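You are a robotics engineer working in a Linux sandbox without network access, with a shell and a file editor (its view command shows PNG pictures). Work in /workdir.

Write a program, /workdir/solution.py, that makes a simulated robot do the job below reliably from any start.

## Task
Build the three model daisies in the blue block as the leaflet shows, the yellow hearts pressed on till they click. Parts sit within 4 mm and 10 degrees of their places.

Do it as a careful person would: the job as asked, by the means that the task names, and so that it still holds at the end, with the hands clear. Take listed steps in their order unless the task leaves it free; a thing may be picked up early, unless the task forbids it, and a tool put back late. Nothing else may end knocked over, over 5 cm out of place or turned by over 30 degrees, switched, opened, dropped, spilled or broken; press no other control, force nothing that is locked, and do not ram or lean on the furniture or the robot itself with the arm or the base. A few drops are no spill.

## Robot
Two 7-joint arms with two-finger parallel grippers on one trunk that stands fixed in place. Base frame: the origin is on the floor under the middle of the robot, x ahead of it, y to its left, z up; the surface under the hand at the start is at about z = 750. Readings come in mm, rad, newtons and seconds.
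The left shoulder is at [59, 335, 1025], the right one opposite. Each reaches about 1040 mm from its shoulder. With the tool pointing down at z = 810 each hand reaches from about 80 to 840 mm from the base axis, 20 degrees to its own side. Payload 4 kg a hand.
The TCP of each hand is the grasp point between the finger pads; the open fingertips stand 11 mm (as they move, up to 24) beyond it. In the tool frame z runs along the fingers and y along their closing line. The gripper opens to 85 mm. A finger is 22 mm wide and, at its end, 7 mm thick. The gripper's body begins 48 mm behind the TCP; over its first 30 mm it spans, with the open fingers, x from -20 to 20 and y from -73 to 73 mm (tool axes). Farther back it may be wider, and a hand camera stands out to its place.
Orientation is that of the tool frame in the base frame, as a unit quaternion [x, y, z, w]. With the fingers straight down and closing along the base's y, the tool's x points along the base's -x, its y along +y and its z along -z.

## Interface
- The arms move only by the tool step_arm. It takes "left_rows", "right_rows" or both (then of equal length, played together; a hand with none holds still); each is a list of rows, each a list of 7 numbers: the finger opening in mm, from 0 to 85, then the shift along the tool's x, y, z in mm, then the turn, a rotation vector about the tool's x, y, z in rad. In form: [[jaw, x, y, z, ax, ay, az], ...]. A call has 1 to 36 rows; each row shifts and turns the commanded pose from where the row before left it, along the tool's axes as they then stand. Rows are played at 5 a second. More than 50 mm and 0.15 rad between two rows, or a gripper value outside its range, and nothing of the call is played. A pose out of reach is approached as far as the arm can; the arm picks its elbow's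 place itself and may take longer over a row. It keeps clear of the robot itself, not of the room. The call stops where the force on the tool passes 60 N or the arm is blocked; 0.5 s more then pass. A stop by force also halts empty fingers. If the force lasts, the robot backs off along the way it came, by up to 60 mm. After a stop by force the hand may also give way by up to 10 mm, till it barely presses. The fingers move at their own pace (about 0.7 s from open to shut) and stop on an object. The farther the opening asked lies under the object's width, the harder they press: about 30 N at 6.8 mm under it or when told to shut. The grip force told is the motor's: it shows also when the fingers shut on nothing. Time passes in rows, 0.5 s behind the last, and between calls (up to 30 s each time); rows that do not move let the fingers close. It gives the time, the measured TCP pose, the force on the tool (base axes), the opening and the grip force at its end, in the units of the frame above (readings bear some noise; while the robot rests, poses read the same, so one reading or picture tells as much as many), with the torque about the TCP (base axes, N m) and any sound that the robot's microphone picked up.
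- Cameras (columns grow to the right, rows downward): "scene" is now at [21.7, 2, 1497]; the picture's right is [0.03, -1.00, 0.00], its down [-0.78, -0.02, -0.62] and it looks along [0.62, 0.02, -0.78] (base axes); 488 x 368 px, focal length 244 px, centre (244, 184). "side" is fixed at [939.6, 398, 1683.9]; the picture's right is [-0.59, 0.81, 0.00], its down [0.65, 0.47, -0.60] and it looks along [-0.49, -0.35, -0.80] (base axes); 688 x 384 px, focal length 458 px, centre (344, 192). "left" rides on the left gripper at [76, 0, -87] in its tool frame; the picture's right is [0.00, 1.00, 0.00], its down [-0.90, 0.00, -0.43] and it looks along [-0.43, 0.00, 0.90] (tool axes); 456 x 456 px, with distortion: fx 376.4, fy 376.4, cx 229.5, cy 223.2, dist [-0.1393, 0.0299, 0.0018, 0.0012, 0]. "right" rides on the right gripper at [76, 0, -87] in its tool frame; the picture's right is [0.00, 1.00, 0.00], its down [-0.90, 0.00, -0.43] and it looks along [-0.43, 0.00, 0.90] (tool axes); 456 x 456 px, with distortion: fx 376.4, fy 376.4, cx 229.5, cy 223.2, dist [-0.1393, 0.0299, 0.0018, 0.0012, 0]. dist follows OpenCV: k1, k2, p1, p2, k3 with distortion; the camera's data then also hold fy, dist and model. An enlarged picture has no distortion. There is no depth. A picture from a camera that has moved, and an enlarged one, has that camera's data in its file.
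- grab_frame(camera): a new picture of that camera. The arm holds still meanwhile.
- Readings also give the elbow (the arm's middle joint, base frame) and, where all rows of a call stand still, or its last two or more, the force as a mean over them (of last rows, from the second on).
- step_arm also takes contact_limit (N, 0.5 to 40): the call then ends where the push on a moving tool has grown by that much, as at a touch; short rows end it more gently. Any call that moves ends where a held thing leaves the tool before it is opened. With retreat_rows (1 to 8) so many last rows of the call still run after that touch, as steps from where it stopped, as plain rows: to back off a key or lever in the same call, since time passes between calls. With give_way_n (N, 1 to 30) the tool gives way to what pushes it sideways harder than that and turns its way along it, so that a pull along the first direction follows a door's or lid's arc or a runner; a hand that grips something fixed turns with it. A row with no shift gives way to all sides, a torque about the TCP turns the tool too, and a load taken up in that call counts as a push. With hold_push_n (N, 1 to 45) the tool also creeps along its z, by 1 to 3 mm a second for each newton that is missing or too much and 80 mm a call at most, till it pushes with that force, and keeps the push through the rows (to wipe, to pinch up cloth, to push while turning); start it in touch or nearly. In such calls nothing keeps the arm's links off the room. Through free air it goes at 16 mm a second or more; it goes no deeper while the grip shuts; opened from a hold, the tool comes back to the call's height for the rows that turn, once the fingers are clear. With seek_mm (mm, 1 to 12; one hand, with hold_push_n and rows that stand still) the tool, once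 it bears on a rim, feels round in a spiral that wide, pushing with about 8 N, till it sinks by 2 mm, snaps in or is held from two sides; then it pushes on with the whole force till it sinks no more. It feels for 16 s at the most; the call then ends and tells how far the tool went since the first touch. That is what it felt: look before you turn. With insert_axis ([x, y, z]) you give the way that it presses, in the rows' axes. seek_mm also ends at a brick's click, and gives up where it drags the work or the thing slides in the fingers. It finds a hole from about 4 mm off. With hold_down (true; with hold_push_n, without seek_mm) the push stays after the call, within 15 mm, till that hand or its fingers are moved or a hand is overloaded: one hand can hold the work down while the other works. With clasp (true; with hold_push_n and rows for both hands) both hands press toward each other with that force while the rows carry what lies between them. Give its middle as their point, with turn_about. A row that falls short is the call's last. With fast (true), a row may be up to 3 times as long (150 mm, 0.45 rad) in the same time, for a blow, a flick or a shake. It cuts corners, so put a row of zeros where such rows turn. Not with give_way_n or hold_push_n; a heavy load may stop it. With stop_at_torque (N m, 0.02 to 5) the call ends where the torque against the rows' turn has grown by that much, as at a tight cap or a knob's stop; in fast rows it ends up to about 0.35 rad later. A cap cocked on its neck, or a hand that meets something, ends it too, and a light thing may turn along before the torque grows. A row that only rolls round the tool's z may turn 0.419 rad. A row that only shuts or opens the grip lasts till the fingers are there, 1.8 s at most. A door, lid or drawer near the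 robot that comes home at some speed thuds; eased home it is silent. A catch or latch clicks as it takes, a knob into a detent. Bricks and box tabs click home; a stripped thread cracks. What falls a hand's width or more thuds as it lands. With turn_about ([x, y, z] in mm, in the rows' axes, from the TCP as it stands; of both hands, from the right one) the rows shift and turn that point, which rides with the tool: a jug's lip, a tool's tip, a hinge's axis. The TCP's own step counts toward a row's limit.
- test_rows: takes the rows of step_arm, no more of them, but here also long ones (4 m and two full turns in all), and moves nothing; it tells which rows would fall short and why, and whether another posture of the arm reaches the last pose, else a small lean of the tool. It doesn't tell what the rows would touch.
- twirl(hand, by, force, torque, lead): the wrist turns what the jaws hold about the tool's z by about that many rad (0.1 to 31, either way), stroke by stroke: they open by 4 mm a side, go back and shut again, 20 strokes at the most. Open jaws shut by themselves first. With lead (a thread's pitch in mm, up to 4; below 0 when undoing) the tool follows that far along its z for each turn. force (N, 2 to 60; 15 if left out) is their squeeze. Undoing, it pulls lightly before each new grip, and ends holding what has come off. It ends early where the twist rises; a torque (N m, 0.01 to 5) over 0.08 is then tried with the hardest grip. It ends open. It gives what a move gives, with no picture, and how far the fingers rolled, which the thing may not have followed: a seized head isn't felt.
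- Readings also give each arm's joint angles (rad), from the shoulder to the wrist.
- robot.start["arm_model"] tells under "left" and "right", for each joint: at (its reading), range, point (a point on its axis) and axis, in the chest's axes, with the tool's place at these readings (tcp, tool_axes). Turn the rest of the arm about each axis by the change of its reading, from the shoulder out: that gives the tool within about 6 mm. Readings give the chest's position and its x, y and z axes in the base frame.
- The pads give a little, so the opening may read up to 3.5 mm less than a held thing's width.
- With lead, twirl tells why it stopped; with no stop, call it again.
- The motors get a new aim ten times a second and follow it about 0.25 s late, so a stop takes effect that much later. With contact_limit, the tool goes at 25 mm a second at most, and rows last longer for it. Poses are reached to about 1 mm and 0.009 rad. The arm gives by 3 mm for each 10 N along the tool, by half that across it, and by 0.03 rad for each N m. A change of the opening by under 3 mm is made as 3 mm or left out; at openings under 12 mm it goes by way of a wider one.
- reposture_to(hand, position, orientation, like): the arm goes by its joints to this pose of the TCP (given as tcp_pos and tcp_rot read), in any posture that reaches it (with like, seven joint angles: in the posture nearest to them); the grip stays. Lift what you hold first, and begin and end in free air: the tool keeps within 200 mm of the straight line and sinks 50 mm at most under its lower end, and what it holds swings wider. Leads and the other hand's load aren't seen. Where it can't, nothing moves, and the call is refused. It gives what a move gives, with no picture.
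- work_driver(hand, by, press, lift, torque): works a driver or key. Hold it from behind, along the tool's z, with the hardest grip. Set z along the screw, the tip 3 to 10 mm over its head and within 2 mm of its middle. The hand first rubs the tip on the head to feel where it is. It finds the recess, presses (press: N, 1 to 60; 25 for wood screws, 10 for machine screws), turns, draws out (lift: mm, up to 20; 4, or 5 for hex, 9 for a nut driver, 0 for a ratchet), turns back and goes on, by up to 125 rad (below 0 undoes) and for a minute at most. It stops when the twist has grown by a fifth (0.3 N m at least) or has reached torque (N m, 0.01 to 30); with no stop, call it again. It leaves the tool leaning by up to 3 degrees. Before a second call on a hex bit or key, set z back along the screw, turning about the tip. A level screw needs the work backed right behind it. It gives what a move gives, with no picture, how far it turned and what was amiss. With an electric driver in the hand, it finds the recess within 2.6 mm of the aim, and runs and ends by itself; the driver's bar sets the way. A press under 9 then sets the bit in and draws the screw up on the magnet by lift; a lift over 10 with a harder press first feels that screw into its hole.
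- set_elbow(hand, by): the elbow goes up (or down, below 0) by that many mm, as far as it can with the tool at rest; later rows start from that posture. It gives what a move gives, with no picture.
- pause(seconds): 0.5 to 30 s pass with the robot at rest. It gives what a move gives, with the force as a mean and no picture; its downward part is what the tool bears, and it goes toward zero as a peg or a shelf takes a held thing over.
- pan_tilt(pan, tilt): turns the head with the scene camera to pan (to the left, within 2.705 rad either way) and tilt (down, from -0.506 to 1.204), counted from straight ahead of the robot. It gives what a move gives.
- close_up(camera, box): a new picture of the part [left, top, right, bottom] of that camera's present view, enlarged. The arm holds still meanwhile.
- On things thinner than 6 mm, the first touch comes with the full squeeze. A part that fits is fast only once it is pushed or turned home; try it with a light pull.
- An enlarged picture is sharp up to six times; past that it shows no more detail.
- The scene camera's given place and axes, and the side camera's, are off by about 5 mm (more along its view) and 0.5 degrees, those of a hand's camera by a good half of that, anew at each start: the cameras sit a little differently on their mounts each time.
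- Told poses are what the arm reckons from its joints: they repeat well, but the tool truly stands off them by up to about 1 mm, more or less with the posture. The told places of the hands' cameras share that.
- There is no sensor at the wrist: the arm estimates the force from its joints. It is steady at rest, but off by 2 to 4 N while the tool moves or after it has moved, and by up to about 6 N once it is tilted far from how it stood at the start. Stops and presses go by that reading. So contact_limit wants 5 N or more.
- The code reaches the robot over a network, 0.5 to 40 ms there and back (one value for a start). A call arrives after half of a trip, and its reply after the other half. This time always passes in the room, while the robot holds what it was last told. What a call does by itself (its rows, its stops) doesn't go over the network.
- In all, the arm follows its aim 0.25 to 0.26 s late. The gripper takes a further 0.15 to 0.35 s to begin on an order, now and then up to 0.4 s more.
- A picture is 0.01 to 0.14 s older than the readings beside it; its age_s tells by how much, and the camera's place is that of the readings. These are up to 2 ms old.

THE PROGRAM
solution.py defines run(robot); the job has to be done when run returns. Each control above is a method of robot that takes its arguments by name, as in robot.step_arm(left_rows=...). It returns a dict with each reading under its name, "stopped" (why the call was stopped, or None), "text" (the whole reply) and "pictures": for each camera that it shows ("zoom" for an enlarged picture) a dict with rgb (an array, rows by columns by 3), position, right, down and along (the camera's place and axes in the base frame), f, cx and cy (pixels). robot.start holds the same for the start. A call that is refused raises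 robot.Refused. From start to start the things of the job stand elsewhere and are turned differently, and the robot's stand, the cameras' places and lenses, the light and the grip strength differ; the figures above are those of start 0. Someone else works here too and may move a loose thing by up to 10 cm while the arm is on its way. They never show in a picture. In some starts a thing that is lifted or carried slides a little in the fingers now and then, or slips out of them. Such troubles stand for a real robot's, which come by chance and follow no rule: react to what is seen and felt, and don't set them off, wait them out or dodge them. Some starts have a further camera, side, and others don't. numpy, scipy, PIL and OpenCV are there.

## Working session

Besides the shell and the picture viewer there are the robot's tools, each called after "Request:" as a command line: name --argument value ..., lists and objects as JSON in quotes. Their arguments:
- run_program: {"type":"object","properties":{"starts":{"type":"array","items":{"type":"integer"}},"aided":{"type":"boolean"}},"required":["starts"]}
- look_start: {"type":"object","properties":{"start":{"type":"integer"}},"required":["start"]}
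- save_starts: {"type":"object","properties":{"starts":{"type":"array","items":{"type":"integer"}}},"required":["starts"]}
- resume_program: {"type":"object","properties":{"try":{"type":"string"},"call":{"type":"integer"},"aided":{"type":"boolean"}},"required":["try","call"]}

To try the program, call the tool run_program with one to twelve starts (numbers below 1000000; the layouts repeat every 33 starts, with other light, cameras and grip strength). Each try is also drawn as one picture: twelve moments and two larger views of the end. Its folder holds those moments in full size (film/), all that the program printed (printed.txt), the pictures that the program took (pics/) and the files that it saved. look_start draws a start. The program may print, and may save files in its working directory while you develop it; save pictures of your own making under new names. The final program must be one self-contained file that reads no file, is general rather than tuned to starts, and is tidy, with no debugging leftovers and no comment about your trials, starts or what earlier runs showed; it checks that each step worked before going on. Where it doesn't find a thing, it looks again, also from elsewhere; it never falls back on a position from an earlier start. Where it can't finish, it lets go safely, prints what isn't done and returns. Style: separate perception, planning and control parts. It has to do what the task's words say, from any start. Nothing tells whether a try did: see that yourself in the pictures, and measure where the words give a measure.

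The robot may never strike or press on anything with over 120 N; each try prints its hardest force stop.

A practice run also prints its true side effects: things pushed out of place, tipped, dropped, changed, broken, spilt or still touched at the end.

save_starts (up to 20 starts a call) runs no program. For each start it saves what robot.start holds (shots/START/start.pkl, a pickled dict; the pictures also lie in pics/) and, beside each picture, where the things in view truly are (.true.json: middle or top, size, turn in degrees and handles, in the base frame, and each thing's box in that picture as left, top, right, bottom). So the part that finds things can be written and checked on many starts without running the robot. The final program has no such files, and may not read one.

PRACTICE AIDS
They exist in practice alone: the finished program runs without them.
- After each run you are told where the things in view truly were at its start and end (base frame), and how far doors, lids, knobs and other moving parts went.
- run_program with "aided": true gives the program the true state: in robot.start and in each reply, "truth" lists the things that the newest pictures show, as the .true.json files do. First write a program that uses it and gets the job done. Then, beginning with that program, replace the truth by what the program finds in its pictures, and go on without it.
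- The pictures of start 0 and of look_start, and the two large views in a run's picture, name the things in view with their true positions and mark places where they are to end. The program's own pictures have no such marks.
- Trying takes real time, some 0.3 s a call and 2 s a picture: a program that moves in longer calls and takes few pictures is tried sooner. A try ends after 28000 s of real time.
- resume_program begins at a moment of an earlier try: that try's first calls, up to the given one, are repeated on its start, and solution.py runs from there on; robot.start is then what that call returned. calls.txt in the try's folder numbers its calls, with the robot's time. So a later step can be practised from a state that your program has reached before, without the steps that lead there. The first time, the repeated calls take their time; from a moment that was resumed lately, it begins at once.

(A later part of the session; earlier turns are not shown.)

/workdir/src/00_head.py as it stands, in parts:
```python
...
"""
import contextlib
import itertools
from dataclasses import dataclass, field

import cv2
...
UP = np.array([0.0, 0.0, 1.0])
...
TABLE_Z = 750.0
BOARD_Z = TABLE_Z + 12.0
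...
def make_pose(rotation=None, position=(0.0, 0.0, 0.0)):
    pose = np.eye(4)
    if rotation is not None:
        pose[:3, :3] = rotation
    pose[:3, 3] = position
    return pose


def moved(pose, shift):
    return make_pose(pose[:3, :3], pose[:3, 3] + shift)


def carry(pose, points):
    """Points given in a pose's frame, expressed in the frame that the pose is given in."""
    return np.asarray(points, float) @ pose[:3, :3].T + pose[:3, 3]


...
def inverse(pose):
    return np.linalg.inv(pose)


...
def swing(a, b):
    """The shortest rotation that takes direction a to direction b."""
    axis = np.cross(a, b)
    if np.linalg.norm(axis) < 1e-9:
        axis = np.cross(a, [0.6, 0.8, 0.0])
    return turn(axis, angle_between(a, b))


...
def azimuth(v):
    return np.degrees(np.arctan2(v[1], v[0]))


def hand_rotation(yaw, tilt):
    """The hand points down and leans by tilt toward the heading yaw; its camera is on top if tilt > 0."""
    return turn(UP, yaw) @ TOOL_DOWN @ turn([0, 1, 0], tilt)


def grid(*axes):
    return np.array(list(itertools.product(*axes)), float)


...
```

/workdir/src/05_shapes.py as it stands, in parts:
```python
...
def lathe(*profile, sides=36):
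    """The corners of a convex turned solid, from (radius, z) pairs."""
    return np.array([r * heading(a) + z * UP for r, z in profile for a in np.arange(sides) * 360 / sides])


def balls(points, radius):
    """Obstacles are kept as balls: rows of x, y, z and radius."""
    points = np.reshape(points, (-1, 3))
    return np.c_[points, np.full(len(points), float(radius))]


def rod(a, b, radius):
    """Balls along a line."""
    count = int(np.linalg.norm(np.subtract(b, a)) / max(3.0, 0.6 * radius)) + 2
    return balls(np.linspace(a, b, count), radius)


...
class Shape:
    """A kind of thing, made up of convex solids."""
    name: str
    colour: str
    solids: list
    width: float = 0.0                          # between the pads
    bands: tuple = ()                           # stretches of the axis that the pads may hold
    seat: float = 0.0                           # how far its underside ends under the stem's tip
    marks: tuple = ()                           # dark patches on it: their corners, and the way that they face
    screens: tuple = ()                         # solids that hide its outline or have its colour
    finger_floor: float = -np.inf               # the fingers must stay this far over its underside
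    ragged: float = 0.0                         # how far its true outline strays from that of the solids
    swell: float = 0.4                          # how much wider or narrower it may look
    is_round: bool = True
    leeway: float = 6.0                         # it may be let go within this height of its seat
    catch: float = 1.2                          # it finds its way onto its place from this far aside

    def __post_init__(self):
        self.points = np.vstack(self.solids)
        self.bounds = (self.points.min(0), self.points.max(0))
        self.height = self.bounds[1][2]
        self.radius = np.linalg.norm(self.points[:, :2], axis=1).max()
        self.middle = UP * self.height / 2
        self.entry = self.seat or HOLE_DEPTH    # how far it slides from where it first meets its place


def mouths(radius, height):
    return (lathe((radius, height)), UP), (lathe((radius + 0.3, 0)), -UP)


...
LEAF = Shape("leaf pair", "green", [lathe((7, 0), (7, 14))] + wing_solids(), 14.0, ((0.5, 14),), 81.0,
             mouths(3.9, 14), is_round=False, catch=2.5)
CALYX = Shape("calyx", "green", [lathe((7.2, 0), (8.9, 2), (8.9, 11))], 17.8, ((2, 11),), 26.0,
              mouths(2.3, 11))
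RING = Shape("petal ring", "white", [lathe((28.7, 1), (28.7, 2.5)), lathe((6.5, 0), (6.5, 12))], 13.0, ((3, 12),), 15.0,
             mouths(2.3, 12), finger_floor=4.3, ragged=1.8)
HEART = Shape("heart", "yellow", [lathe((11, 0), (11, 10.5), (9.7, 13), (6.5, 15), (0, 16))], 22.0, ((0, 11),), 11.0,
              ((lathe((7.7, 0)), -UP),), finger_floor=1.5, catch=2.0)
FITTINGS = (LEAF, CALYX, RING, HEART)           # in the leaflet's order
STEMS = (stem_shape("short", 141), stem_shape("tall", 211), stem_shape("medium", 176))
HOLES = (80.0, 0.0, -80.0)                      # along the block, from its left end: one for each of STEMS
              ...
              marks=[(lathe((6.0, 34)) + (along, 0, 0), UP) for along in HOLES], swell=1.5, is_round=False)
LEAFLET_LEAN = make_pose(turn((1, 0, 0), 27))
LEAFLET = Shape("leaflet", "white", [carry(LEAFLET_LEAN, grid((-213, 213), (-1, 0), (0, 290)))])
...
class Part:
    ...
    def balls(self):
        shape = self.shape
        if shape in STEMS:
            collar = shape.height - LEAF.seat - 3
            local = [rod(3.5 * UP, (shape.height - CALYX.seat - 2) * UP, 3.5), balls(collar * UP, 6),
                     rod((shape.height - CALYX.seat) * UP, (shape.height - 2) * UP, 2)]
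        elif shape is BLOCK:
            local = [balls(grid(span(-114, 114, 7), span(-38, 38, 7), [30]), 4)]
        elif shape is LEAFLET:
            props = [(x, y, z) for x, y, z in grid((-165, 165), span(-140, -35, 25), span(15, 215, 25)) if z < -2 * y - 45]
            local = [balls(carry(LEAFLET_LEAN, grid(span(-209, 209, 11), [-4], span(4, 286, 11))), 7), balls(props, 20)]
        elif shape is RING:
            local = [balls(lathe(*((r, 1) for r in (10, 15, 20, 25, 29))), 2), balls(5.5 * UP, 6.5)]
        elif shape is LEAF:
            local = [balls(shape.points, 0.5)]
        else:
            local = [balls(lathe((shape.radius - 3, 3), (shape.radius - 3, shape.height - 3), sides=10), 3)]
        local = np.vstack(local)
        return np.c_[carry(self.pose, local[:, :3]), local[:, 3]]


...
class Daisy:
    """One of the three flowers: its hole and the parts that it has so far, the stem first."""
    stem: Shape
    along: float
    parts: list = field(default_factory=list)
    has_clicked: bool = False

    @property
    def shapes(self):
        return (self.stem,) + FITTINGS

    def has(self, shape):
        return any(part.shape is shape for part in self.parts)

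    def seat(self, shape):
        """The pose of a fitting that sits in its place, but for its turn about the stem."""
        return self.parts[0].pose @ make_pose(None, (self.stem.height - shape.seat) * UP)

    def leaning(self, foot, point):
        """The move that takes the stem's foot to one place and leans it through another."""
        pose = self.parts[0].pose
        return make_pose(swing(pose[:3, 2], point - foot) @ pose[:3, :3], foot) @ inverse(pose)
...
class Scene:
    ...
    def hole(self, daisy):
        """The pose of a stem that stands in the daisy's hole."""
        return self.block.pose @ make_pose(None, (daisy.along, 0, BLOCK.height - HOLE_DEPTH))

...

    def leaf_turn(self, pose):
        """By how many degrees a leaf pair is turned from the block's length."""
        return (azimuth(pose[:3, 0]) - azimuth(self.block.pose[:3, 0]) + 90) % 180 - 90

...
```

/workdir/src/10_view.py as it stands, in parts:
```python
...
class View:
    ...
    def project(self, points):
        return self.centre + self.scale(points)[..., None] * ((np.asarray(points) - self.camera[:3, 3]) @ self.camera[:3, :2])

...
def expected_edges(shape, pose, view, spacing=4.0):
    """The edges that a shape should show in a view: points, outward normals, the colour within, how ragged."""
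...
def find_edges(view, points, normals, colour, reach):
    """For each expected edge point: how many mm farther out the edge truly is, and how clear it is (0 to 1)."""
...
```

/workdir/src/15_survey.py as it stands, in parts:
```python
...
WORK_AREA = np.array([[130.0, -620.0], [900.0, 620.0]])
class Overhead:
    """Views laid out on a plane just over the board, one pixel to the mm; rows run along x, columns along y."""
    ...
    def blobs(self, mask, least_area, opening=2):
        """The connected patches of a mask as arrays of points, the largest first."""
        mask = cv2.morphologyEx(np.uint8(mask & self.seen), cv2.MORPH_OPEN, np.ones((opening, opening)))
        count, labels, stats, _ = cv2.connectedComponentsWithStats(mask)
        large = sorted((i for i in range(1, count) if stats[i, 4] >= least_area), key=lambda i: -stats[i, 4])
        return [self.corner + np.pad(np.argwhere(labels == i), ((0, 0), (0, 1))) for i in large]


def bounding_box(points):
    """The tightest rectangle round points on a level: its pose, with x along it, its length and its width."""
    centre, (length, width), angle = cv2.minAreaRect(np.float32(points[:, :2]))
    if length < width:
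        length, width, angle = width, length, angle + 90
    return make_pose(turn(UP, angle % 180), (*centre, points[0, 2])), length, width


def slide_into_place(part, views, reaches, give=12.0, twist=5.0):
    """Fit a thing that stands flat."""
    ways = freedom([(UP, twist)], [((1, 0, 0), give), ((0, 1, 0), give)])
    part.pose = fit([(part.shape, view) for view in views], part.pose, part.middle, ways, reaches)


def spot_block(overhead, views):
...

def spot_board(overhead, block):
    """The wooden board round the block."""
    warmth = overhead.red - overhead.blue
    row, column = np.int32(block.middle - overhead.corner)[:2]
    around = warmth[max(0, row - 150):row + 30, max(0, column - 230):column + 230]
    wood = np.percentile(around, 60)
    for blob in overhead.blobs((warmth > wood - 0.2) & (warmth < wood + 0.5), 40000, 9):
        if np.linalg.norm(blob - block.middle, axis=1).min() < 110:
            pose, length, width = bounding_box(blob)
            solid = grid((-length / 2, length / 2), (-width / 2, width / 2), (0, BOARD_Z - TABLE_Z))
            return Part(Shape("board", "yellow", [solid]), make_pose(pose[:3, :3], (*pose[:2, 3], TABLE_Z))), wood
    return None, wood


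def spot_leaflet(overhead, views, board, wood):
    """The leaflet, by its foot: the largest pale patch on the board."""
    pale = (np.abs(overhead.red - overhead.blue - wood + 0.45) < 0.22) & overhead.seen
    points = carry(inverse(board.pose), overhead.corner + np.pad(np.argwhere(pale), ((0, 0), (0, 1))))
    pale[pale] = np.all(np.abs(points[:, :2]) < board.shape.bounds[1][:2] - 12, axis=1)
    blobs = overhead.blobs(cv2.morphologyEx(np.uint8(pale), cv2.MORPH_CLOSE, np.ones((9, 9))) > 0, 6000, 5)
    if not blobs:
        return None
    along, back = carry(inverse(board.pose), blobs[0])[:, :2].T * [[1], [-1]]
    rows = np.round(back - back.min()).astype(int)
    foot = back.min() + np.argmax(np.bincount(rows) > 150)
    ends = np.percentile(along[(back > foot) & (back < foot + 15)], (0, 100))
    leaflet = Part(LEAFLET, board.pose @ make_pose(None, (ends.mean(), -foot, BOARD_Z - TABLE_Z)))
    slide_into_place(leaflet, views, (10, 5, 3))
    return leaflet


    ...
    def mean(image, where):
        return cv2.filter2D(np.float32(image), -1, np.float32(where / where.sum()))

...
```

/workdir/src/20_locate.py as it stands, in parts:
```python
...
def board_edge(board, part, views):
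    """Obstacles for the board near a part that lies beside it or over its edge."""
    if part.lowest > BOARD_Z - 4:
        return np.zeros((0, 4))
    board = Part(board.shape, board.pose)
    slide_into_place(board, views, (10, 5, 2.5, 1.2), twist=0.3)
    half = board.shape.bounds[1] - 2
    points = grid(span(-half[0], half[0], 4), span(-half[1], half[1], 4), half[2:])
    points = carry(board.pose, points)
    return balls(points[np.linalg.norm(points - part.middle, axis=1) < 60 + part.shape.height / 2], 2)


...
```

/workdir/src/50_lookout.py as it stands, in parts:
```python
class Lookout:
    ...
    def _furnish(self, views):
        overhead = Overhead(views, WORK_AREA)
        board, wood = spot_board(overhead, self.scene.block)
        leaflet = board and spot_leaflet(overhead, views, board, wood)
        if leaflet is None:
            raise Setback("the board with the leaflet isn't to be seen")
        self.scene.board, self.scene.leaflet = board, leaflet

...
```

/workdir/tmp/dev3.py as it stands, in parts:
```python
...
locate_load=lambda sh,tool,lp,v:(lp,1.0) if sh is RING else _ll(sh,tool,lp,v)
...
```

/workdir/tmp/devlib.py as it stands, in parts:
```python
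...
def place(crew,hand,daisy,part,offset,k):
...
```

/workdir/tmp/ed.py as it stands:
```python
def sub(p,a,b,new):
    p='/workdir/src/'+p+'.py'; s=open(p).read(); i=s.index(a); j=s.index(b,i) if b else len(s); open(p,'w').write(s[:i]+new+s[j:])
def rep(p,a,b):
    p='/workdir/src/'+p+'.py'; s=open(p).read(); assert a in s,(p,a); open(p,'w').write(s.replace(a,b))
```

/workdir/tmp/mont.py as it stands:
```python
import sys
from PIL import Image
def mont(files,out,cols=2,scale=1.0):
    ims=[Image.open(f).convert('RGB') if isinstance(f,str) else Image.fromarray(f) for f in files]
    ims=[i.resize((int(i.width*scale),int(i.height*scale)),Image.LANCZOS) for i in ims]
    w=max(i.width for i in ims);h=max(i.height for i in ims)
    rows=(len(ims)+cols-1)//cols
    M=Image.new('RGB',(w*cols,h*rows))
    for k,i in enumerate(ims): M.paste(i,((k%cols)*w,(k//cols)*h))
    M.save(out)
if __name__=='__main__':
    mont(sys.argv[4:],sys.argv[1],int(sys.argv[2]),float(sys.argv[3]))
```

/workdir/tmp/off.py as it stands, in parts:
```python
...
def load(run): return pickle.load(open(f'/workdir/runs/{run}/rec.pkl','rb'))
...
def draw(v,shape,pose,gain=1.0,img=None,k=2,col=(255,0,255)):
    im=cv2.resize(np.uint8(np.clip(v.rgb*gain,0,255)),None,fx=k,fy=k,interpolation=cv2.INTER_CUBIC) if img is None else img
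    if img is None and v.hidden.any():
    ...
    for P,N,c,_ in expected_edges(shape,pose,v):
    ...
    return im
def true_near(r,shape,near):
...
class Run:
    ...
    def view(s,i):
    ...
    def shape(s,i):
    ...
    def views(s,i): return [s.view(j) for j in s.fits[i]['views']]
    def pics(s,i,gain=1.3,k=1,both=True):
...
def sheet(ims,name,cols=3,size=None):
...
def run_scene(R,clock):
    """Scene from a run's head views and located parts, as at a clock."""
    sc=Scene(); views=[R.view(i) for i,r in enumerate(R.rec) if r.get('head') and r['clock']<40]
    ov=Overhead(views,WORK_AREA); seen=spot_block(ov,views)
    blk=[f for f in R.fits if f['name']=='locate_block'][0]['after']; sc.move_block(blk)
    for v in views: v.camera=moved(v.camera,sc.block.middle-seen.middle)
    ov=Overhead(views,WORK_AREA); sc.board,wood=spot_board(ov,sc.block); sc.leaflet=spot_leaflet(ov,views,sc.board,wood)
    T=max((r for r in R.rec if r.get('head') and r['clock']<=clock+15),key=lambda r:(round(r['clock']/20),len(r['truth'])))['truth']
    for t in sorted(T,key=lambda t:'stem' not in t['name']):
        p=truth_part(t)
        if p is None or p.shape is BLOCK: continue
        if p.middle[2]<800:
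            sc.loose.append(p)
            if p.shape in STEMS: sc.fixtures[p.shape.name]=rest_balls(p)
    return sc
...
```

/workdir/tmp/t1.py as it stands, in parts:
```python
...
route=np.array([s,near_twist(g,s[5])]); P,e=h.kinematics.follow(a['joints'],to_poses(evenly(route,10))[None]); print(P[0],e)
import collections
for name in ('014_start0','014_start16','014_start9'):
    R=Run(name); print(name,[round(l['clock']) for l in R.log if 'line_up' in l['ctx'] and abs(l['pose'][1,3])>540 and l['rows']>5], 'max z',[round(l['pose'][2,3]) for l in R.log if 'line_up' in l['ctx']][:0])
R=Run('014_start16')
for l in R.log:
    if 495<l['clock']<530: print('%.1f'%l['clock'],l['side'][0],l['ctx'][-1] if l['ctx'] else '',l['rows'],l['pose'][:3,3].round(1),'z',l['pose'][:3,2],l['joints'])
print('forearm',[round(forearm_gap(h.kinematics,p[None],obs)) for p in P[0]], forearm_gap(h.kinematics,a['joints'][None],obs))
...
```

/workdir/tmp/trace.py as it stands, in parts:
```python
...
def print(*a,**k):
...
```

```bash
cd /workdir; cat > tmp/t3.py <<'E'
exec(open('/workdir/tmp/off.py').read())
ims=[]
for name in ('014_start0','014_start16','014_start4','014_start9','014_start14','014_start6'):
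    R=Run(name)
    idx=[i for i,f in enumerate(R.fits) if f['name']=='locate_load' and f['shape']=='petal ring']
    print(name,[(i,[round(s,2) for s in R.fits[i]['shares']]) for i in idx])
    for i in idx[:2]: ims+=R.pics(i,gain=1.2)
sheet(ims,'show',4,size=360)
E
python3 tmp/t3.py; cat tmp/dev3.py | head -70
```

```text
014_start0 [(72, [np.float64(0.4), np.float64(0.44)]), (73, [np.float64(0.45), np.float64(0.47)]), (78, [np.float64(0.44), np.float64(0.48)]), (79, [np.float64(0.41), np.float64(0.5)]), (84, [np.float64(0.44), np.float64(0.45)]), (85, [np.float64(0.57), np.float64(0.59)])]
014_start16 [(57, [np.float64(0.51), np.float64(0.52)]), (58, [np.float64(0.35), np.float64(0.47)]), (59, [np.float64(0.44), np.float64(0.51)]), (62, [np.float64(0.47), np.float64(0.49)]), (63, [np.float64(0.38), np.float64(0.46)]), (65, [np.float64(0.19), np.float64(0.3)]), (66, [np.float64(0.11), np.float64(0.36)]), (69, [np.float64(0.48), np.float64(0.5)]), (70, [np.float64(0.44), np.float64(0.48)]), (72, [np.float64(0.58), np.float64(0.6)]), (75, [np.float64(0.4), np.float64(0.43)]), (76, [np.float64(0.5), np.float64(0.54)]), (78, [np.float64(0.45), np.float64(0.52)]), (81, [np.float64(0.47), np.float64(0.49)]), (82, [np.float64(0.51), np.float64(0.52)]), (84, [np.float64(0.47), np.float64(0.52)]), (87, [np.float64(0.35), np.float64(0.43)]), (88, [np.float64(0.49), np.float64(0.49)]), (90, [np.float64(0.48), np.float64(0.52)]), (95, [np.float64(0.5), np.float64(0.53)]), (96, [np.float64(0.43), np.float64(0.48)]), (98, [np.float64(0.54), np.float64(0.58)]), (101, [np.float64(0.59), np.float64(0.64)]), (102, [np.float64(0.51), np.float64(0.52)]), (104, [np.float64(0.54), np.float64(0.59)]), (107, [np.float64(0.47), np.float64(0.49)]), (108, [np.float64(0.41), np.float64(0.41)])]
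014_start4 [(77, [np.float64(0.37), np.float64(0.42)]), (78, [np.float64(0.36), np.float64(0.48)]), (84, [np.float64(0.46), np.float64(0.5)]), (85, [np.float64(0.45), np.float64(0.51)]), (87, [np.float64(0.87)])]
014_start9 [(86, [np.float64(0.36), np.float64(0.44)]), (87, [np.float64(0.46), np.float64(0.49)]), (92, [np.float64(0.54), np.float64(0.55)]), (93, [np.float64(0.45), np.float64(0.51)])]
014_start14 [(63, [np.float64(0.53), np.float64(0.55)]), (64, [np.float64(0.4), np.float64(0.49)]), (69, [np.float64(0.45), np.float64(0.5)]), (70, [np.float64(0.29), np.float64(0.46)]), (76, [np.float64(0.53), np.float64(0.58)]), (77, [np.float64(0.37), np.float64(0.47)])]
014_start6 [(89, [np.float64(0.35), np.float64(0.42)]), (90, [np.float64(0.49), np.float64(0.49)]), (95, [np.float64(0.44), np.float64(0.47)]), (96, [np.float64(0.52), np.float64(0.59)])]

np.set_printoptions(precision=1,suppress=True,linewidth=200)
J=[11.0]
_take=Hand.take
def take(self,shape,lp):
    if shape is not RING: return _take(self,shape,lp)
    self.load,self.load_pose=shape,lp
    try: self.set_jaw(J[0])
    except Setback: print('flicker',end=' ')
Hand.take=take
Hand.is_holding=property(lambda s: s.load is RING or s.load is not None and s.jaw+1.5<s.width<s.load.width+2.5)
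_ll=locate_load
locate_load=lambda sh,tool,lp,v:(lp,1.0) if sh is RING else _ll(sh,tool,lp,v)
_call=Link.call
def call(self,name,**a):
    r=_call(self,name,**a)
    if r.get('truth'): self.T=r['truth']['things'] if isinstance(r['truth'],dict) else r['truth']
    return r
Link.call=call
def run(robot):
    b=Builder(robot); b.prepare(); sc=b.scene; d=sc.daisies[0]
    b.add(d,d.stem); b.add(d,LEAF); b.add(d,CALYX)
    for n in range(10):
      J[0]=(11.0,11.4)[n%2]
      try:
        part=b.lookout.find(RING)
        tr=plan_transfer(b.crew.hands,part,daisy_destination(sc,d,RING),sc); hand=tr.hand
        def W():
            hand.view(); p=hand.pose@hand.load_pose; c=carry(p,6*UP); t=min((t for t in b.link.T if 'ring' in t['name']),key=lambda t:np.linalg.norm(t['centre']-c))
            return f"{hand.width}/{b.link.readings[hand.side+'_gripper_force']:.0f} e{np.linalg.norm(t['centre']-c):.0f}t{t['tilt']}"
        print(J[0],end=' '); b.pick(part,tr); print(W(),end=' | ')
        seated=b.line_up(hand,d); print(W(),end=' | ')
        ok=b.slide_home(hand,seated,UP); print(ok,'%.1f'%(hand.pose-seated)[2,3],W())
        hand.glide(moved(seated,27*UP))
        dest=board_destination(sc,RING); dest.poses=dest.poses@make_pose(turn(UP,n*7))
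        b.set_down(hand,dest)
      except Setback as e:
        print('SETBACK',str(e)[:70]); b.recover()
```

View /workdir/tmp/show.png

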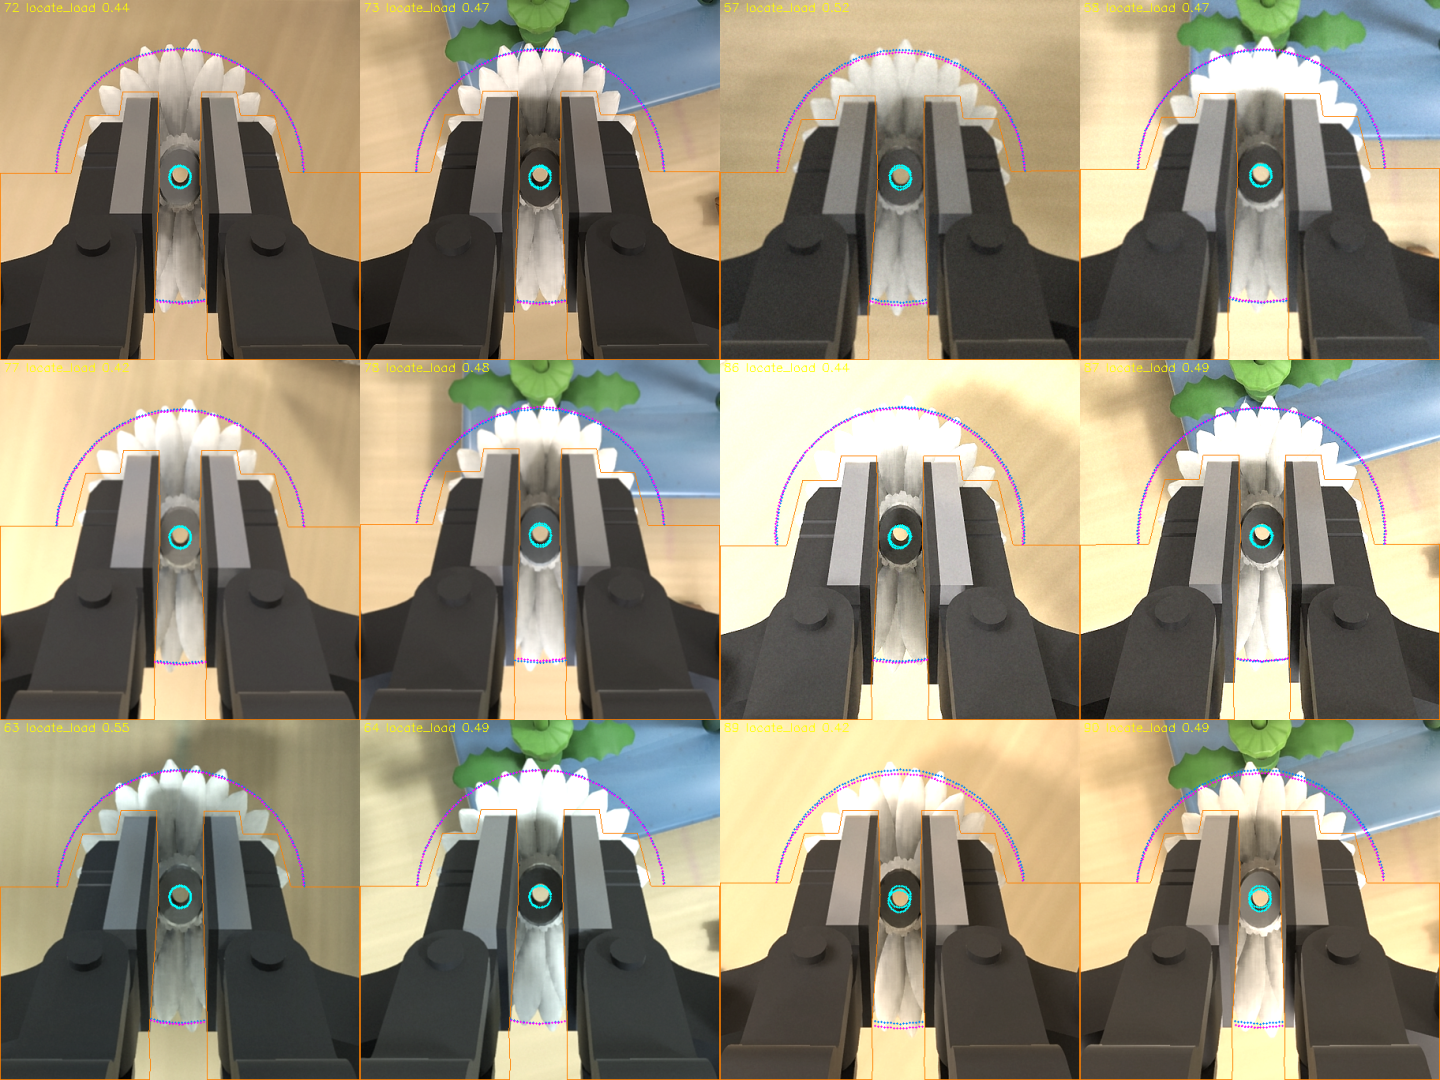

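```bash
cd /workdir && cat > tmp/t3.py <<'E'
exec(open('/workdir/tmp/off.py').read())
ims=[]
HR=Shape("petal ring","white",RING.solids,marks=((lathe((6.2,12)),UP),),ragged=1.8)
for name in ('014_start0','014_start16','014_start4','014_start9','014_start14','014_start6'):
    R=Run(name)
    idx=[i for i,f in enumerate(R.fits) if f['name']=='locate_load' and f['shape']=='petal ring']
    for i in idx[:4]:
        f=R.fits[i]; v=R.views(i)[0]; r=R.rec[f['views'][0]]; tool=r['tool']
        lp,share=locate_load(HR,tool,inverse(tool)@f['before'],v); pose=tool@lp
        t=true_near(r,RING,carry(pose,RING.middle))
        e=lambda p:(carry(p,RING.middle)-t.middle)@hand_rotation(azimuth(tool[:3,0])+180,0) if t else None
        ms=[(np.median(m[c>.5]) if (c>.5).any() else 9,c.mean()) for P,N,col,_ in expected_edges(HR,pose,v) if col=='dark' for m,c in [find_edges(v,P,N,col,1.0)]]
        print(name,i,'%.2f'%share,'old',e(f['after']),'new',e(pose),np.array(ms))
        if i in idx[:2]:
            im=draw(v,HR,pose,1.2,k=3); c=np.int32(v.project(carry(pose,12*UP))*3); ims.append(im[c[1]-130:c[1]+130,c[0]-130:c[0]+130])
sheet(ims,'show',6,size=240)
E
python3 tmp/t3.py
```

```text
014_start0 72 0.40 old [0.19 0.13 0.73] new [0.17 0.09 0.72] [[-0.12  0.56]]
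014_start0 73 0.56 old [-0.26  0.08  0.55] new [-0.03 -0.    0.58] [[-0.11  1.  ]]
014_start0 78 0.51 old [-0.55  0.04  0.16] new [-0.01  0.32  0.22] [[-0.08  0.95]]
014_start0 79 0.54 old [ 0.32 -0.34  0.41] new [ 0.41 -0.49  0.41] [[-0.16  0.99]]
014_start16 57 0.61 old [-0.08  0.43  0.29] new [0.34 0.53 0.33] [[-0.18  0.89]]
014_start16 58 0.53 old [0.51 0.56 0.39] new [0.73 0.4  0.41] [[-0.24  0.96]]
014_start16 59 0.57 old [-0.82  0.29  0.73] new [-0.2  -0.47  0.8 ] [[-0.36  0.9 ]]
014_start16 62 0.47 old [ 0.19 -0.04  0.5 ] new [0.46 0.5  0.53] [[-0.05  0.42]]
014_start4 77 0.45 old [ 2.15  0.32 -0.69] new [ 2.57  0.59 -0.64] [[-0.13  0.81]]
014_start4 78 0.54 old [-0.68 -0.92 -0.02] new [-0.6  -0.95 -0.01] [[-0.23  0.99]]
014_start4 84 0.42 old [ 0.01 -0.53  0.72] new [ 0.23 -0.68  0.74] [[0.09 0.43]]
014_start4 85 0.60 old [0.26 0.61 0.87] new [0.27 0.43 0.87] [[-0.2   0.96]]
014_start9 86 0.50 old [-0.45  0.42  0.68] new [0.07 0.69 0.77] [[-0.27  1.  ]]
014_start9 87 0.56 old [-0.27 -0.17 -0.  ] new [ 0.15 -0.27  0.05] [[-0.17  1.  ]]
014_start9 92 0.60 old [-0.78 -0.15  0.27] new [-0.29  0.25  0.33] [[-0.11  0.63]]
014_start9 93 0.54 old [ 0.95 -0.91 -1.27] new [ 1.4  -0.86 -1.22] [[-0.21  0.95]]
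014_start14 63 0.63 old [-0.98  0.1   0.32] new [-0.55  0.13  0.37] [[-0.27  0.96]]
014_start14 64 0.58 old [ 0.04  1.22 -0.36] new [ 0.45  1.16 -0.32] [[-0.19  1.  ]]
014_start14 69 0.61 old [-0.09 -0.03 -0.09] new [ 0.37 -0.08 -0.04] [[-0.26  1.  ]]
014_start14 70 0.49 old [ 2.51 -2.11  6.62] new [-0.24  0.1   0.55] [[-0.3  1. ]]
014_start6 89 0.49 old [-0.45 -0.39  0.75] new [ 0.11 -0.21  0.8 ] [[-0.23  1.  ]]
014_start6 90 0.58 old [ 1.49  0.29 -0.24] new [ 1.96  0.06 -0.19] [[-0.16  0.96]]
014_start6 95 0.42 old [0.6  0.16 0.97] new [ 0.83 -0.31  0.99] [[0.19 0.57]]
014_start6 96 0.62 old [0.11 0.42 0.01] new [0.25 0.42 0.02] [[-0.15  0.89]]
```

View /workdir/tmp/show.png

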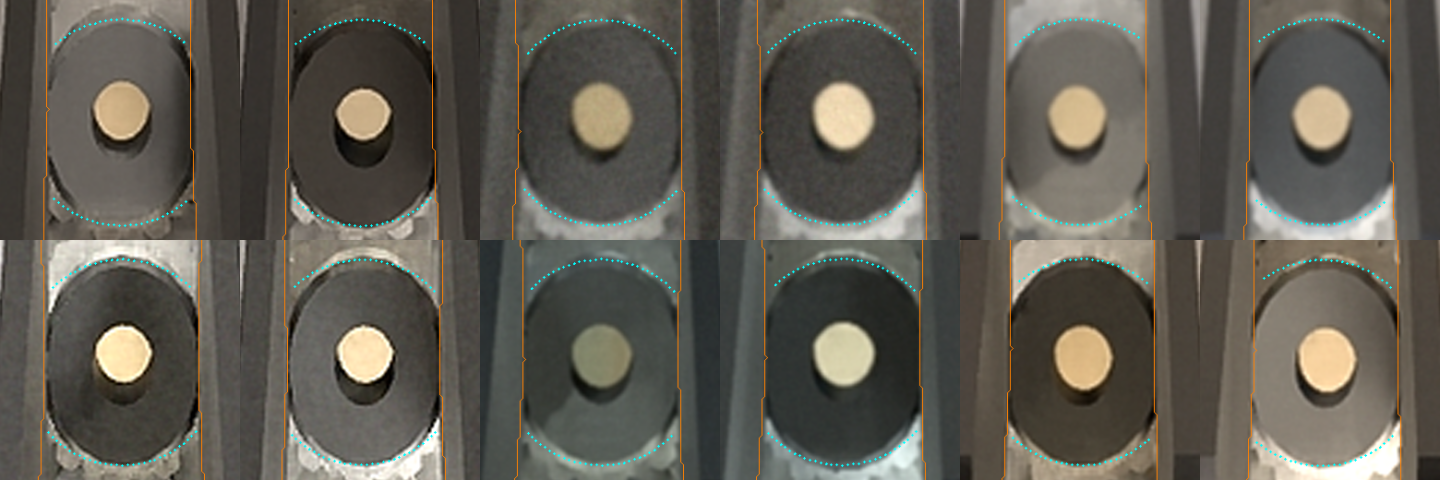

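```bash
cd /workdir && for s in 0 14 9; do cat runs/022_start$s/printed.txt | cut -c1-150; done; cat tmp/truth.py; ls runs/022_start0; tail -5 runs/022_start0/calls.txt | cut -c1-200
```

```text
11.0 11.6/2 e1t0 | 11.6/2 e1t0 | False -2.3 12.8/4 e2t1
11.4 11.6/2 e1t0 | 11.6/2 e1t1 | True -1.4 11.9/3 e1t1
11.0 11.6/2 e1t0 | 11.6/2 e0t1 | True -2.0 12.8/5 e2t0
11.4 flicker 11.9/2 e1t0 | 11.9/2 e1t1 | True -2.3 12.5/3 e2t1
11.0 flicker 11.6/1 e1t0 | 11.6/1 e1t1 | True -2.1 11.3/4 e2t1
SETBACK the right hand stopped in row 5 (right hand): the held thing left the 
11.4 12.5/1 e1t0 | SETBACK the tip of the short stem isn't where it was
11.0 11.9/2 e1t0 | SETBACK the tip of the short stem isn't where it was
Traceback (most recent call last):
  File "solution.py", line 2038, in run
    seated=b.line_up(hand,d); print(W(),end=' | ')
  File "solution.py", line 1823, in line_up
    seated = self.lookout.check_place(hand, daisy) @ place @ inverse(hand.load_pose)
             ~~~~~~~~~~~~~~~~~~~~~~~~^^^^^^^^^^^^^
  File "solution.py", line 1701, in check_place
    raise Setback(f"the tip of the {daisy.stem.name} isn't where it was")
<run_path>.Setback: the tip of the short stem isn't where it was

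During handling of the above exception, another exception occurred:

Traceback (most recent call last):
  File "solution.py", line 2044, in run
    print('SETBACK',str(e)[:70]); b.recover()
                                  ~~~~~~~~~^^
  File "solution.py", line 1952, in recover
    self.set_down(hand, board_destination(self.scene, hand.load, held=hand.pose @ hand.load_pose))
    ~~~~~~~~~~~~~^^^^^^^^^^^^^^^^^^^^^^^^^^^^^^^^^^^^^^^^^^^^^^^^^^^^^^^^^^^^^^^^^^^^^^^^^^^^^^^^^
  File "solution.py", line 1808, in set_down
    hand.feel(moved(placement, -sink * UP), TOUCH)
    ~~~~~~~~~^^^^^^^^^^^^^^^^^^^^^^^^^^^^^^^^^^^^^
  File "solution.py", line 1420, in feel
    return self.play(list(to_poses(along_route(self.line_to(goal), shift))), contact_limit=limit)
           ~~~~~~~~~^^^^^^^^^^^^^^^^^^^^^^^^^^^^^^^^^^^^^^^^^^^^^^^^^^^^^^^^^^^^^^^^^^^^^^^^^^^^^
  File "solution.py", line 1381, in play
    raise Setback(f"the {self.side} hand {stopped}")
<run_path>.Setback: the right hand stopped in row 10 (right hand): the held thing left the tool; the commanded pose is now the measured one
11.0 12.1/2 e1t0 | 12.1/2 e1t1 | True -1.6 12.1/2 e1t0
11.4 flicker 12.1/2 e2t0 | 12.1/2 e2t1 | False -3.8 12.8/3 e2t1
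11.0 11.6/2 e0t0 | 11.6/1 e1t1 | False -2.7 12.1/2 e2t1
11.4 flicker 12.1/2 e1t0 | 12.1/2 e1t0 | False -3.0 12.8/3 e3t1
11.0 11.6/1 e1t0 | 11.6/2 e1t1 | True -1.6 11.6/2 e1t0
11.4 12.1/1 e1t0 | 12.1/1 e2t1 | False -3.3 12.1/2 e2t1
11.0 12.1/2 e1t0 | 12.1/2 e1t1 | False -3.0 12.4/3 e2t1
11.4 flicker 11.6/0 e45t0 | 11.6/0 e195t0 | False -5.3 11.6/0 e178t0
11.0 12.1/2 e1t0 | 12.1/2 e1t1 | True -2.9 12.4/3 e2t1
11.4 flicker 12.1/2 e0t0 | 12.1/2 e1t1 | False -3.6 12.8/3 e2t1
11.0 11.9/2 e1t0 | 11.9/2 e1t1 | SETBACK the left hand stopped in row 13 (left hand): the held thing left the t
11.4 11.9/2 e1t0 | 11.9/2 e1t1 | True -2.4 12.9/5 e2t1
11.0 11.6/3 e1t0 | 11.6/2 e1t1 | True -1.3 11.9/3 e1t0
11.4 flicker 12.2/1 e1t0 | 12.2/1 e1t0 | True -2.2 12.9/6 e2t0
11.0 11.6/3 e1t0 | 11.6/2 e1t0 | True -2.1 12.9/4 e2t1
11.4 11.9/1 e1t0 | 11.9/2 e1t1 | True -2.2 11.9/1 e2t1
11.0 11.6/2 e1t0 | 11.6/2 e1t0 | SETBACK the left hand stopped in row 13 (left hand): the held thing left the t
11.4 11.9/2 e1t0 | 11.9/3 e1t2 | True -1.4 12.9/4 e1t1
11.0 11.2/2 e1t0 | 11.2/2 e0t1 | True -1.0 11.6/2 e1t0
11.4 11.9/2 e1t0 | 11.9/1 e1t1 | SETBACK the right hand stopped in row 14 (right hand): the held thing left the
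# dev helpers: truth -> poses
def truth_part(t):
    name=t['name']
    shape=BLOCK if 'block' in name else next((s for s in STEMS if s.name.split()[0] in name and 'stem' in name),None) or next((s for s in FITTINGS if s.name in name),None)
    if shape is None: return None
    R=turn(UP,t['yaw'])
    if shape is BLOCK and R[1,0]<0: R=turn(UP,t['yaw']+180)
    if shape in STEMS and t['tilt']>45: R=turn(UP,t['yaw']-90)@turn([0,1,0],90)
    elif shape not in STEMS and t['tilt']>45: R=R@turn([0,1,0],t['tilt'])
    p=Part(shape,make_pose(R,np.array(t['centre'])-R@(UP*shape.height/2))); p.truth=t
    return p
def leaflet_balls(foot,yaw):
    P=make_pose(turn(UP,yaw),foot)
    g=grid(span(0,280,18),span(-205,205,18))
    return balls(carry(P,np.c_[g[:,0]*0.454+4,g[:,1],g[:,0]*0.891]),14)
def truth_scene(things):
    sc=Scene()
    for t in things:
        p=truth_part(t)
        if p is None: continue
        if p.shape is BLOCK: sc.block=p
        else: sc.loose.append(p)
    stems=[p for p in sc.loose if p.shape in STEMS]
    yaw=np.mean([azimuth(p.pose[:3,2])+90 for p in stems])
    mid=next(p for p in stems if 'medium' in p.shape.name).middle
    rests=[]
    for p in stems:
        for d in (36,114):
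            c=carry(p.pose,(p.shape.height-d)*UP); F=make_pose(turn(UP,yaw),[c[0],c[1],762])
            rests.append(balls(carry(F,grid((-10,-5,5,10),(-2,2),(8,15))),3))
    sc.fixtures['rests']=np.vstack(rests)
    b=sc.block.pose[:3,3]
    sc.fixtures['leaflet']=leaflet_balls(b+heading(yaw)*75,yaw)
    F=make_pose(turn(UP,yaw),[mid[0],mid[1],762])
    sc.board=carry(F,[(-110,-300,0),(-110,300,0),(250,300,0),(250,-300,0)])
    return sc
calls.txt
film
film.png
pics
printed.txt
solution.py
326 541.7 s close_up
327 541.8 s close_up
328 546.9 s step_arm
329 546.9 s close_up
330 550.1 s step_arm
```

```bash
cd /workdir && cp -r src tmp/src_014 && cat > tmp/e1.py <<'E'
exec(open('/workdir/tmp/ed.py').read())
# ---- head
rep('00_head','''import contextlib
import itertools
from dataclasses import dataclass, field
''','''import collections
import contextlib
import copy
import itertools
from dataclasses import dataclass, field, replace
''')
# ---- shapes
rep('05_shapes','''    catch: float = 1.2                          # it finds its way onto its place from this far aside
''','''    catch: float = 1.2                          # it finds its way onto its place from this far aside
    is_soft: bool = False                       # it would squash in a firm grip, so it is held lightly
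    topple: float = 0.0                         # let go on the board, it falls upright from a tilt under this
''')
rep('05_shapes','''is_round=False, catch=2.5)''','''is_round=False, catch=2.5, topple=74)''')
rep('05_shapes','''              mouths(2.3, 11))''','''              mouths(2.3, 11), topple=38)''')
sub('05_shapes','RING = Shape(','FITTINGS = ','''RING = Shape("petal ring", "white", [lathe((28.7, 1), (28.7, 2.5)), lathe((6.5, 0), (6.5, 12))], 13.0, ((3, 12),),
             15.0, mouths(2.3, 12), finger_floor=4.3, ragged=1.8, is_soft=True, topple=74)
HELD_RING = replace(RING, marks=((lathe((6.2, 12)), UP),))      # in the hand's shadow its hub is dark
HEART = Shape("heart", "yellow", [lathe((11, 0), (11, 10.5), (9.7, 13), (6.5, 15), (0, 16))], 22.0, ((0, 11),),
              11.0, ((lathe((7.7, 0)), -UP),), finger_floor=1.5, catch=2.0, topple=42)
''')
rep('05_shapes','''LEAFLET_LEAN = ''','''BOARD = Shape("board", "yellow", [grid((-350, 350), (-260, 260), (0, BOARD_Z - TABLE_Z))], is_round=False)
LEAFLET_LEAN = ''')
rep('05_shapes','''            collar = shape.height - LEAF.seat - 3
            local = [rod(3.5 * UP, (shape.height - CALYX.seat - 2) * UP, 3.5), balls(collar * UP, 6),''','''            collar = shape.height - LEAF.seat - 4
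            local = [rod(3.5 * UP, (shape.height - CALYX.seat - 2) * UP, 3.5), balls(collar * UP, 5),''')
rep('05_shapes','''    has_clicked: bool = False

    @property
    def shapes(self):
        return (self.stem,) + FITTINGS

    def has(self, shape):
        return any(part.shape is shape for part in self.parts)
''','''    has_clicked: bool = False
    is_in_doubt: bool = False                   # a hand has been at it since it was last looked over

    @property
    def missing(self):
        return ((self.stem,) + FITTINGS)[len(self.parts):]
''')
rep('05_shapes','''    def leaf_turn(self, pose):''','''    def place(self, daisy, shape):
        """The pose of a part that sits in its place; a leaf pair lies along the block."""
        if shape is daisy.stem:
            return self.hole(daisy)
        seat = daisy.seat(shape)
        return make_pose(swing(UP, seat[:3, 2]) @ self.block.pose[:3, :3], seat[:3, 3])

    def surplus(self, shape):
        """How many more of these parts lie loose than the daisies lack."""
        return sum(part.shape is shape for part in self.loose) - sum(shape in daisy.missing for daisy in self.daisies)

    def leaf_turn(self, pose):''')
# ---- board
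sub('15_survey','    for blob in overhead.blobs((warmth > wood','def spot_leaflet','''    wooden = cv2.morphologyEx(np.uint8((warmth > wood - 0.2) & (warmth < wood + 0.5)), cv2.MORPH_OPEN, np.ones((9, 9)))
    for blob in overhead.blobs(cv2.morphologyEx(wooden, cv2.MORPH_CLOSE, np.ones((35, 35))) > 0, 40000, 45):
        if np.linalg.norm(blob - block.middle, axis=1).min() < 110:
            pose, _, width = bounding_box(blob)
            middle = carry(pose, (0, width / 2 - BOARD.bounds[1][1], 0))        # the leaflet hides the far edge
            board = Part(BOARD, make_pose(pose[:3, :3], (*middle[:2], TABLE_Z)))
            slide_into_place(board, views, (20, 10, 5), give=20)
            return board, wood
    return None, wood


''')
rep('15_survey','def spot_board(overhead, block):','def spot_board(overhead, views, block):')
rep('50_lookout','spot_board(overhead, self.scene.block)','spot_board(overhead, views, self.scene.block)')
rep('15_survey','board.shape.bounds[1][:2] - 12','BOARD.bounds[1][:2] - 12')
rep('20_locate','''    board = Part(board.shape, board.pose)''','''    board = Part(BOARD, board.pose)''')
rep('20_locate','half = board.shape.bounds[1] - 2','half = BOARD.bounds[1] - 2')
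E
python3 tmp/e1.py && sed -i 's/spot_board(ov,sc.block)/spot_board(ov,views,sc.block)/' tmp/off.py && cat > tmp/t3.py <<'E'
exec(open('/workdir/tmp/off.py').read())
ims=[]
for name in ('014_start0','014_start16','014_start4','014_start9','014_start14','014_start6'):
    R=Run(name); sc=run_scene(R,30)
    views=[R.view(i) for i,r in enumerate(R.rec) if r.get('head') and r['clock']<40]
    for v in views: v.camera=moved(v.camera,sc.block.middle-spot_block(Overhead(views,WORK_AREA),views).middle) if 0 else v.camera
    ov=Overhead(views,WORK_AREA); im=np.uint8(np.exp(np.stack([ov.red,ov.green,ov.blue],2))-7).copy()
    b,_=spot_board(ov,views,sc.block)
    c=carry(b.pose,[(-350,-260,12),(350,-260,12),(350,260,12),(-350,260,12)])-ov.corner
    cv2.polylines(im,[np.int32(c[:,1::-1])],True,(255,0,255),2); ims.append(cv2.resize(im[::-1,::-1],None,fx=.4,fy=.4,interpolation=cv2.INTER_AREA))
    print(name,carry(inverse(sc.board.pose),sc.block.middle),azimuth(sc.board.pose[:3,0]),azimuth(sc.block.pose[:3,0]),carry(inverse(sc.board.pose),sc.leaflet.pose[:3,3]))
sheet(ims,'show',3)
E
python3 tmp/t3.py
```

```text
014_start0 [-3.99 18.6  29.  ] 90.06095648849485 89.96350459469448 [ -3.76 -68.32  12.  ]
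014_start16 [  28.75 -138.36   29.  ] 96.8259797166377 90.172250055105 [-198.03  158.21   12.  ]
014_start4 [  -0.59 -129.27   29.  ] 90.09548238353797 90.27454430829961 [ 32.41 176.07  12.  ]
014_start9 [  0.08 -74.32  29.  ] 89.73784860969333 89.87522218157402 [  -3.69 -156.87   12.  ]
014_start14 [-0.72 19.6  29.  ] 89.70527420015014 89.9673045832288 [  3.08 -64.42  12.  ]
014_start6 [  0.92 -77.92  29.  ] 90.21382148938991 89.81038097500202 [   1.31 -161.67   12.  ]
```

View /workdir/tmp/show.png

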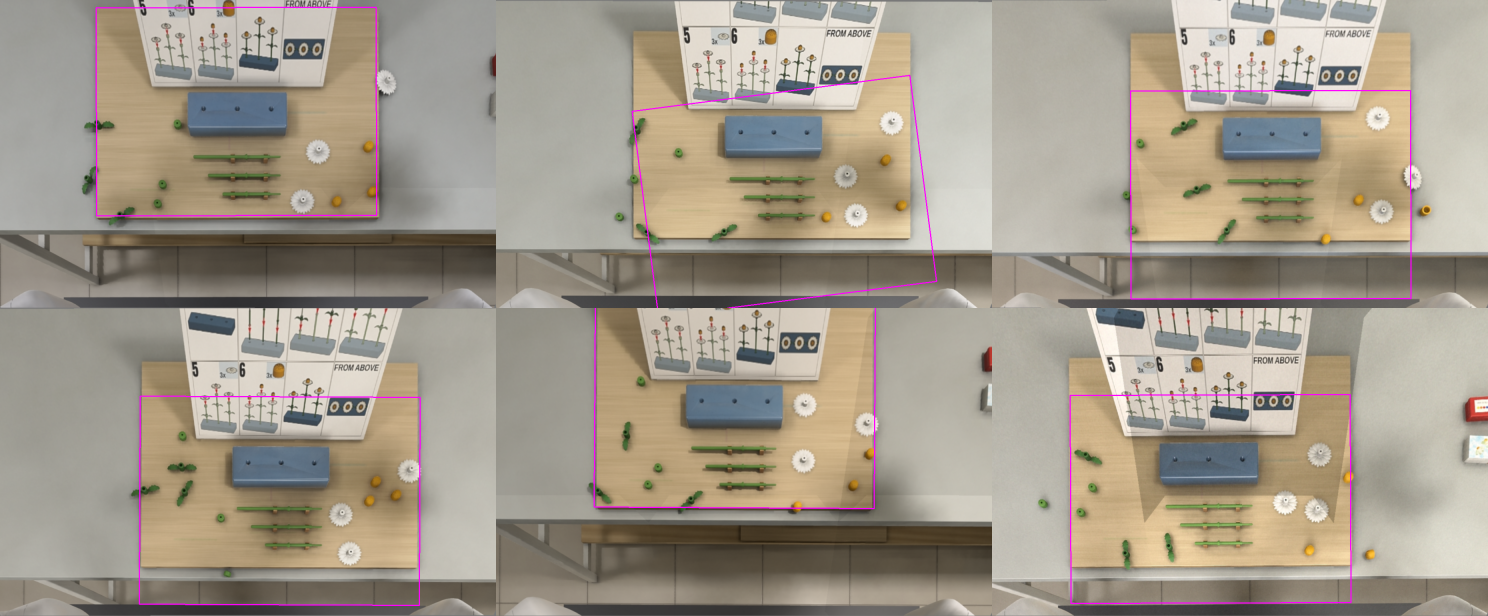

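```bash
cd /workdir && cat > tmp/e1.py <<'E'
exec(open('/workdir/tmp/ed.py').read())
sub('15_survey','    wooden = cv2.morph','            middle = carry(pose, (0, width','''    for blob in overhead.blobs((warmth > wood - 0.2) & (warmth < wood + 0.5), 40000, 9):
        if np.linalg.norm(blob - block.middle, axis=1).min() < 110:
            mask = np.zeros(warmth.shape, np.uint8)
            mask[tuple(np.int32(blob - overhead.corner).T[:2])] = 1
            pose, _, width = bounding_box(np.vstack(overhead.blobs(mask > 0, 1, 35) or [blob]))
''')
E
python3 tmp/e1.py; python3 tmp/t3.py; python3 - <<'E'
import json,glob
for s in range(20):
    for f in glob.glob(f'/workdir/shots/{s}/**/*scene*.true.json',recursive=True):
        T=json.load(open(f)); T=T['things'] if isinstance(T,dict) else T
        print(s,[(t['centre'][:2],t['yaw']) for t in T if 'block' in t['name']],end='; ')
E
```

```text
014_start0 [-3.99 18.6  29.  ] 90.06095648849485 89.96350459469448 [ -3.76 -68.32  12.  ]
014_start16 [-0.87 18.91 29.  ] 89.88014714146901 90.172250055105 [ -3.36 -65.03  12.  ]
014_start4 [-0.58 19.07 29.  ] 90.0920910377579 90.27454430829961 [ -0.86 -64.1   12.  ]
014_start9 [-0.1  19.22 29.  ] 89.74828816804703 89.87522218157402 [ -3.89 -63.33  12.  ]
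014_start14 [-0.72 19.6  29.  ] 89.70505172908825 89.9673045832288 [  3.08 -64.42  12.  ]
014_start6 [ 1.2  18.64 29.  ] 90.41809268782622 89.81038097500202 [  1.3  -65.11  12.  ]
0 [([595.0, 20.0], -90.0)]; 1 [([645.0, 20.0], -90.0)]; 2 [([452.0, -87.0], 88.0)]; 3 [([589.0, 55.0], -105.0)]; 4 [([545.0, -80.0], -90.0)]; 5 [([595.0, 20.0], -90.0)]; 6 [([495.0, 70.0], -90.0)]; 7 [([485.0, 59.0], -80.0)]; 8 [([495.0, 20.0], -90.0)]; 9 [([495.0, -80.0], -90.0)]; 10 [([595.0, -30.0], -90.0)]; 11 [([488.0, 107.0], 79.0)]; 12 [([445.0, 20.0], -90.0)]; 13 [([545.0, 70.0], -90.0)]; 14 [([645.0, 20.0], -90.0)]; 15 [([595.0, 20.0], -90.0)]; 16 [([545.0, -80.0], -90.0)]; 17 [([600.0, 101.0], 93.0)]; 18 [([530.0, 61.0], -83.0)]; 19 [([645.0, -30.0], -90.0)]; 
```

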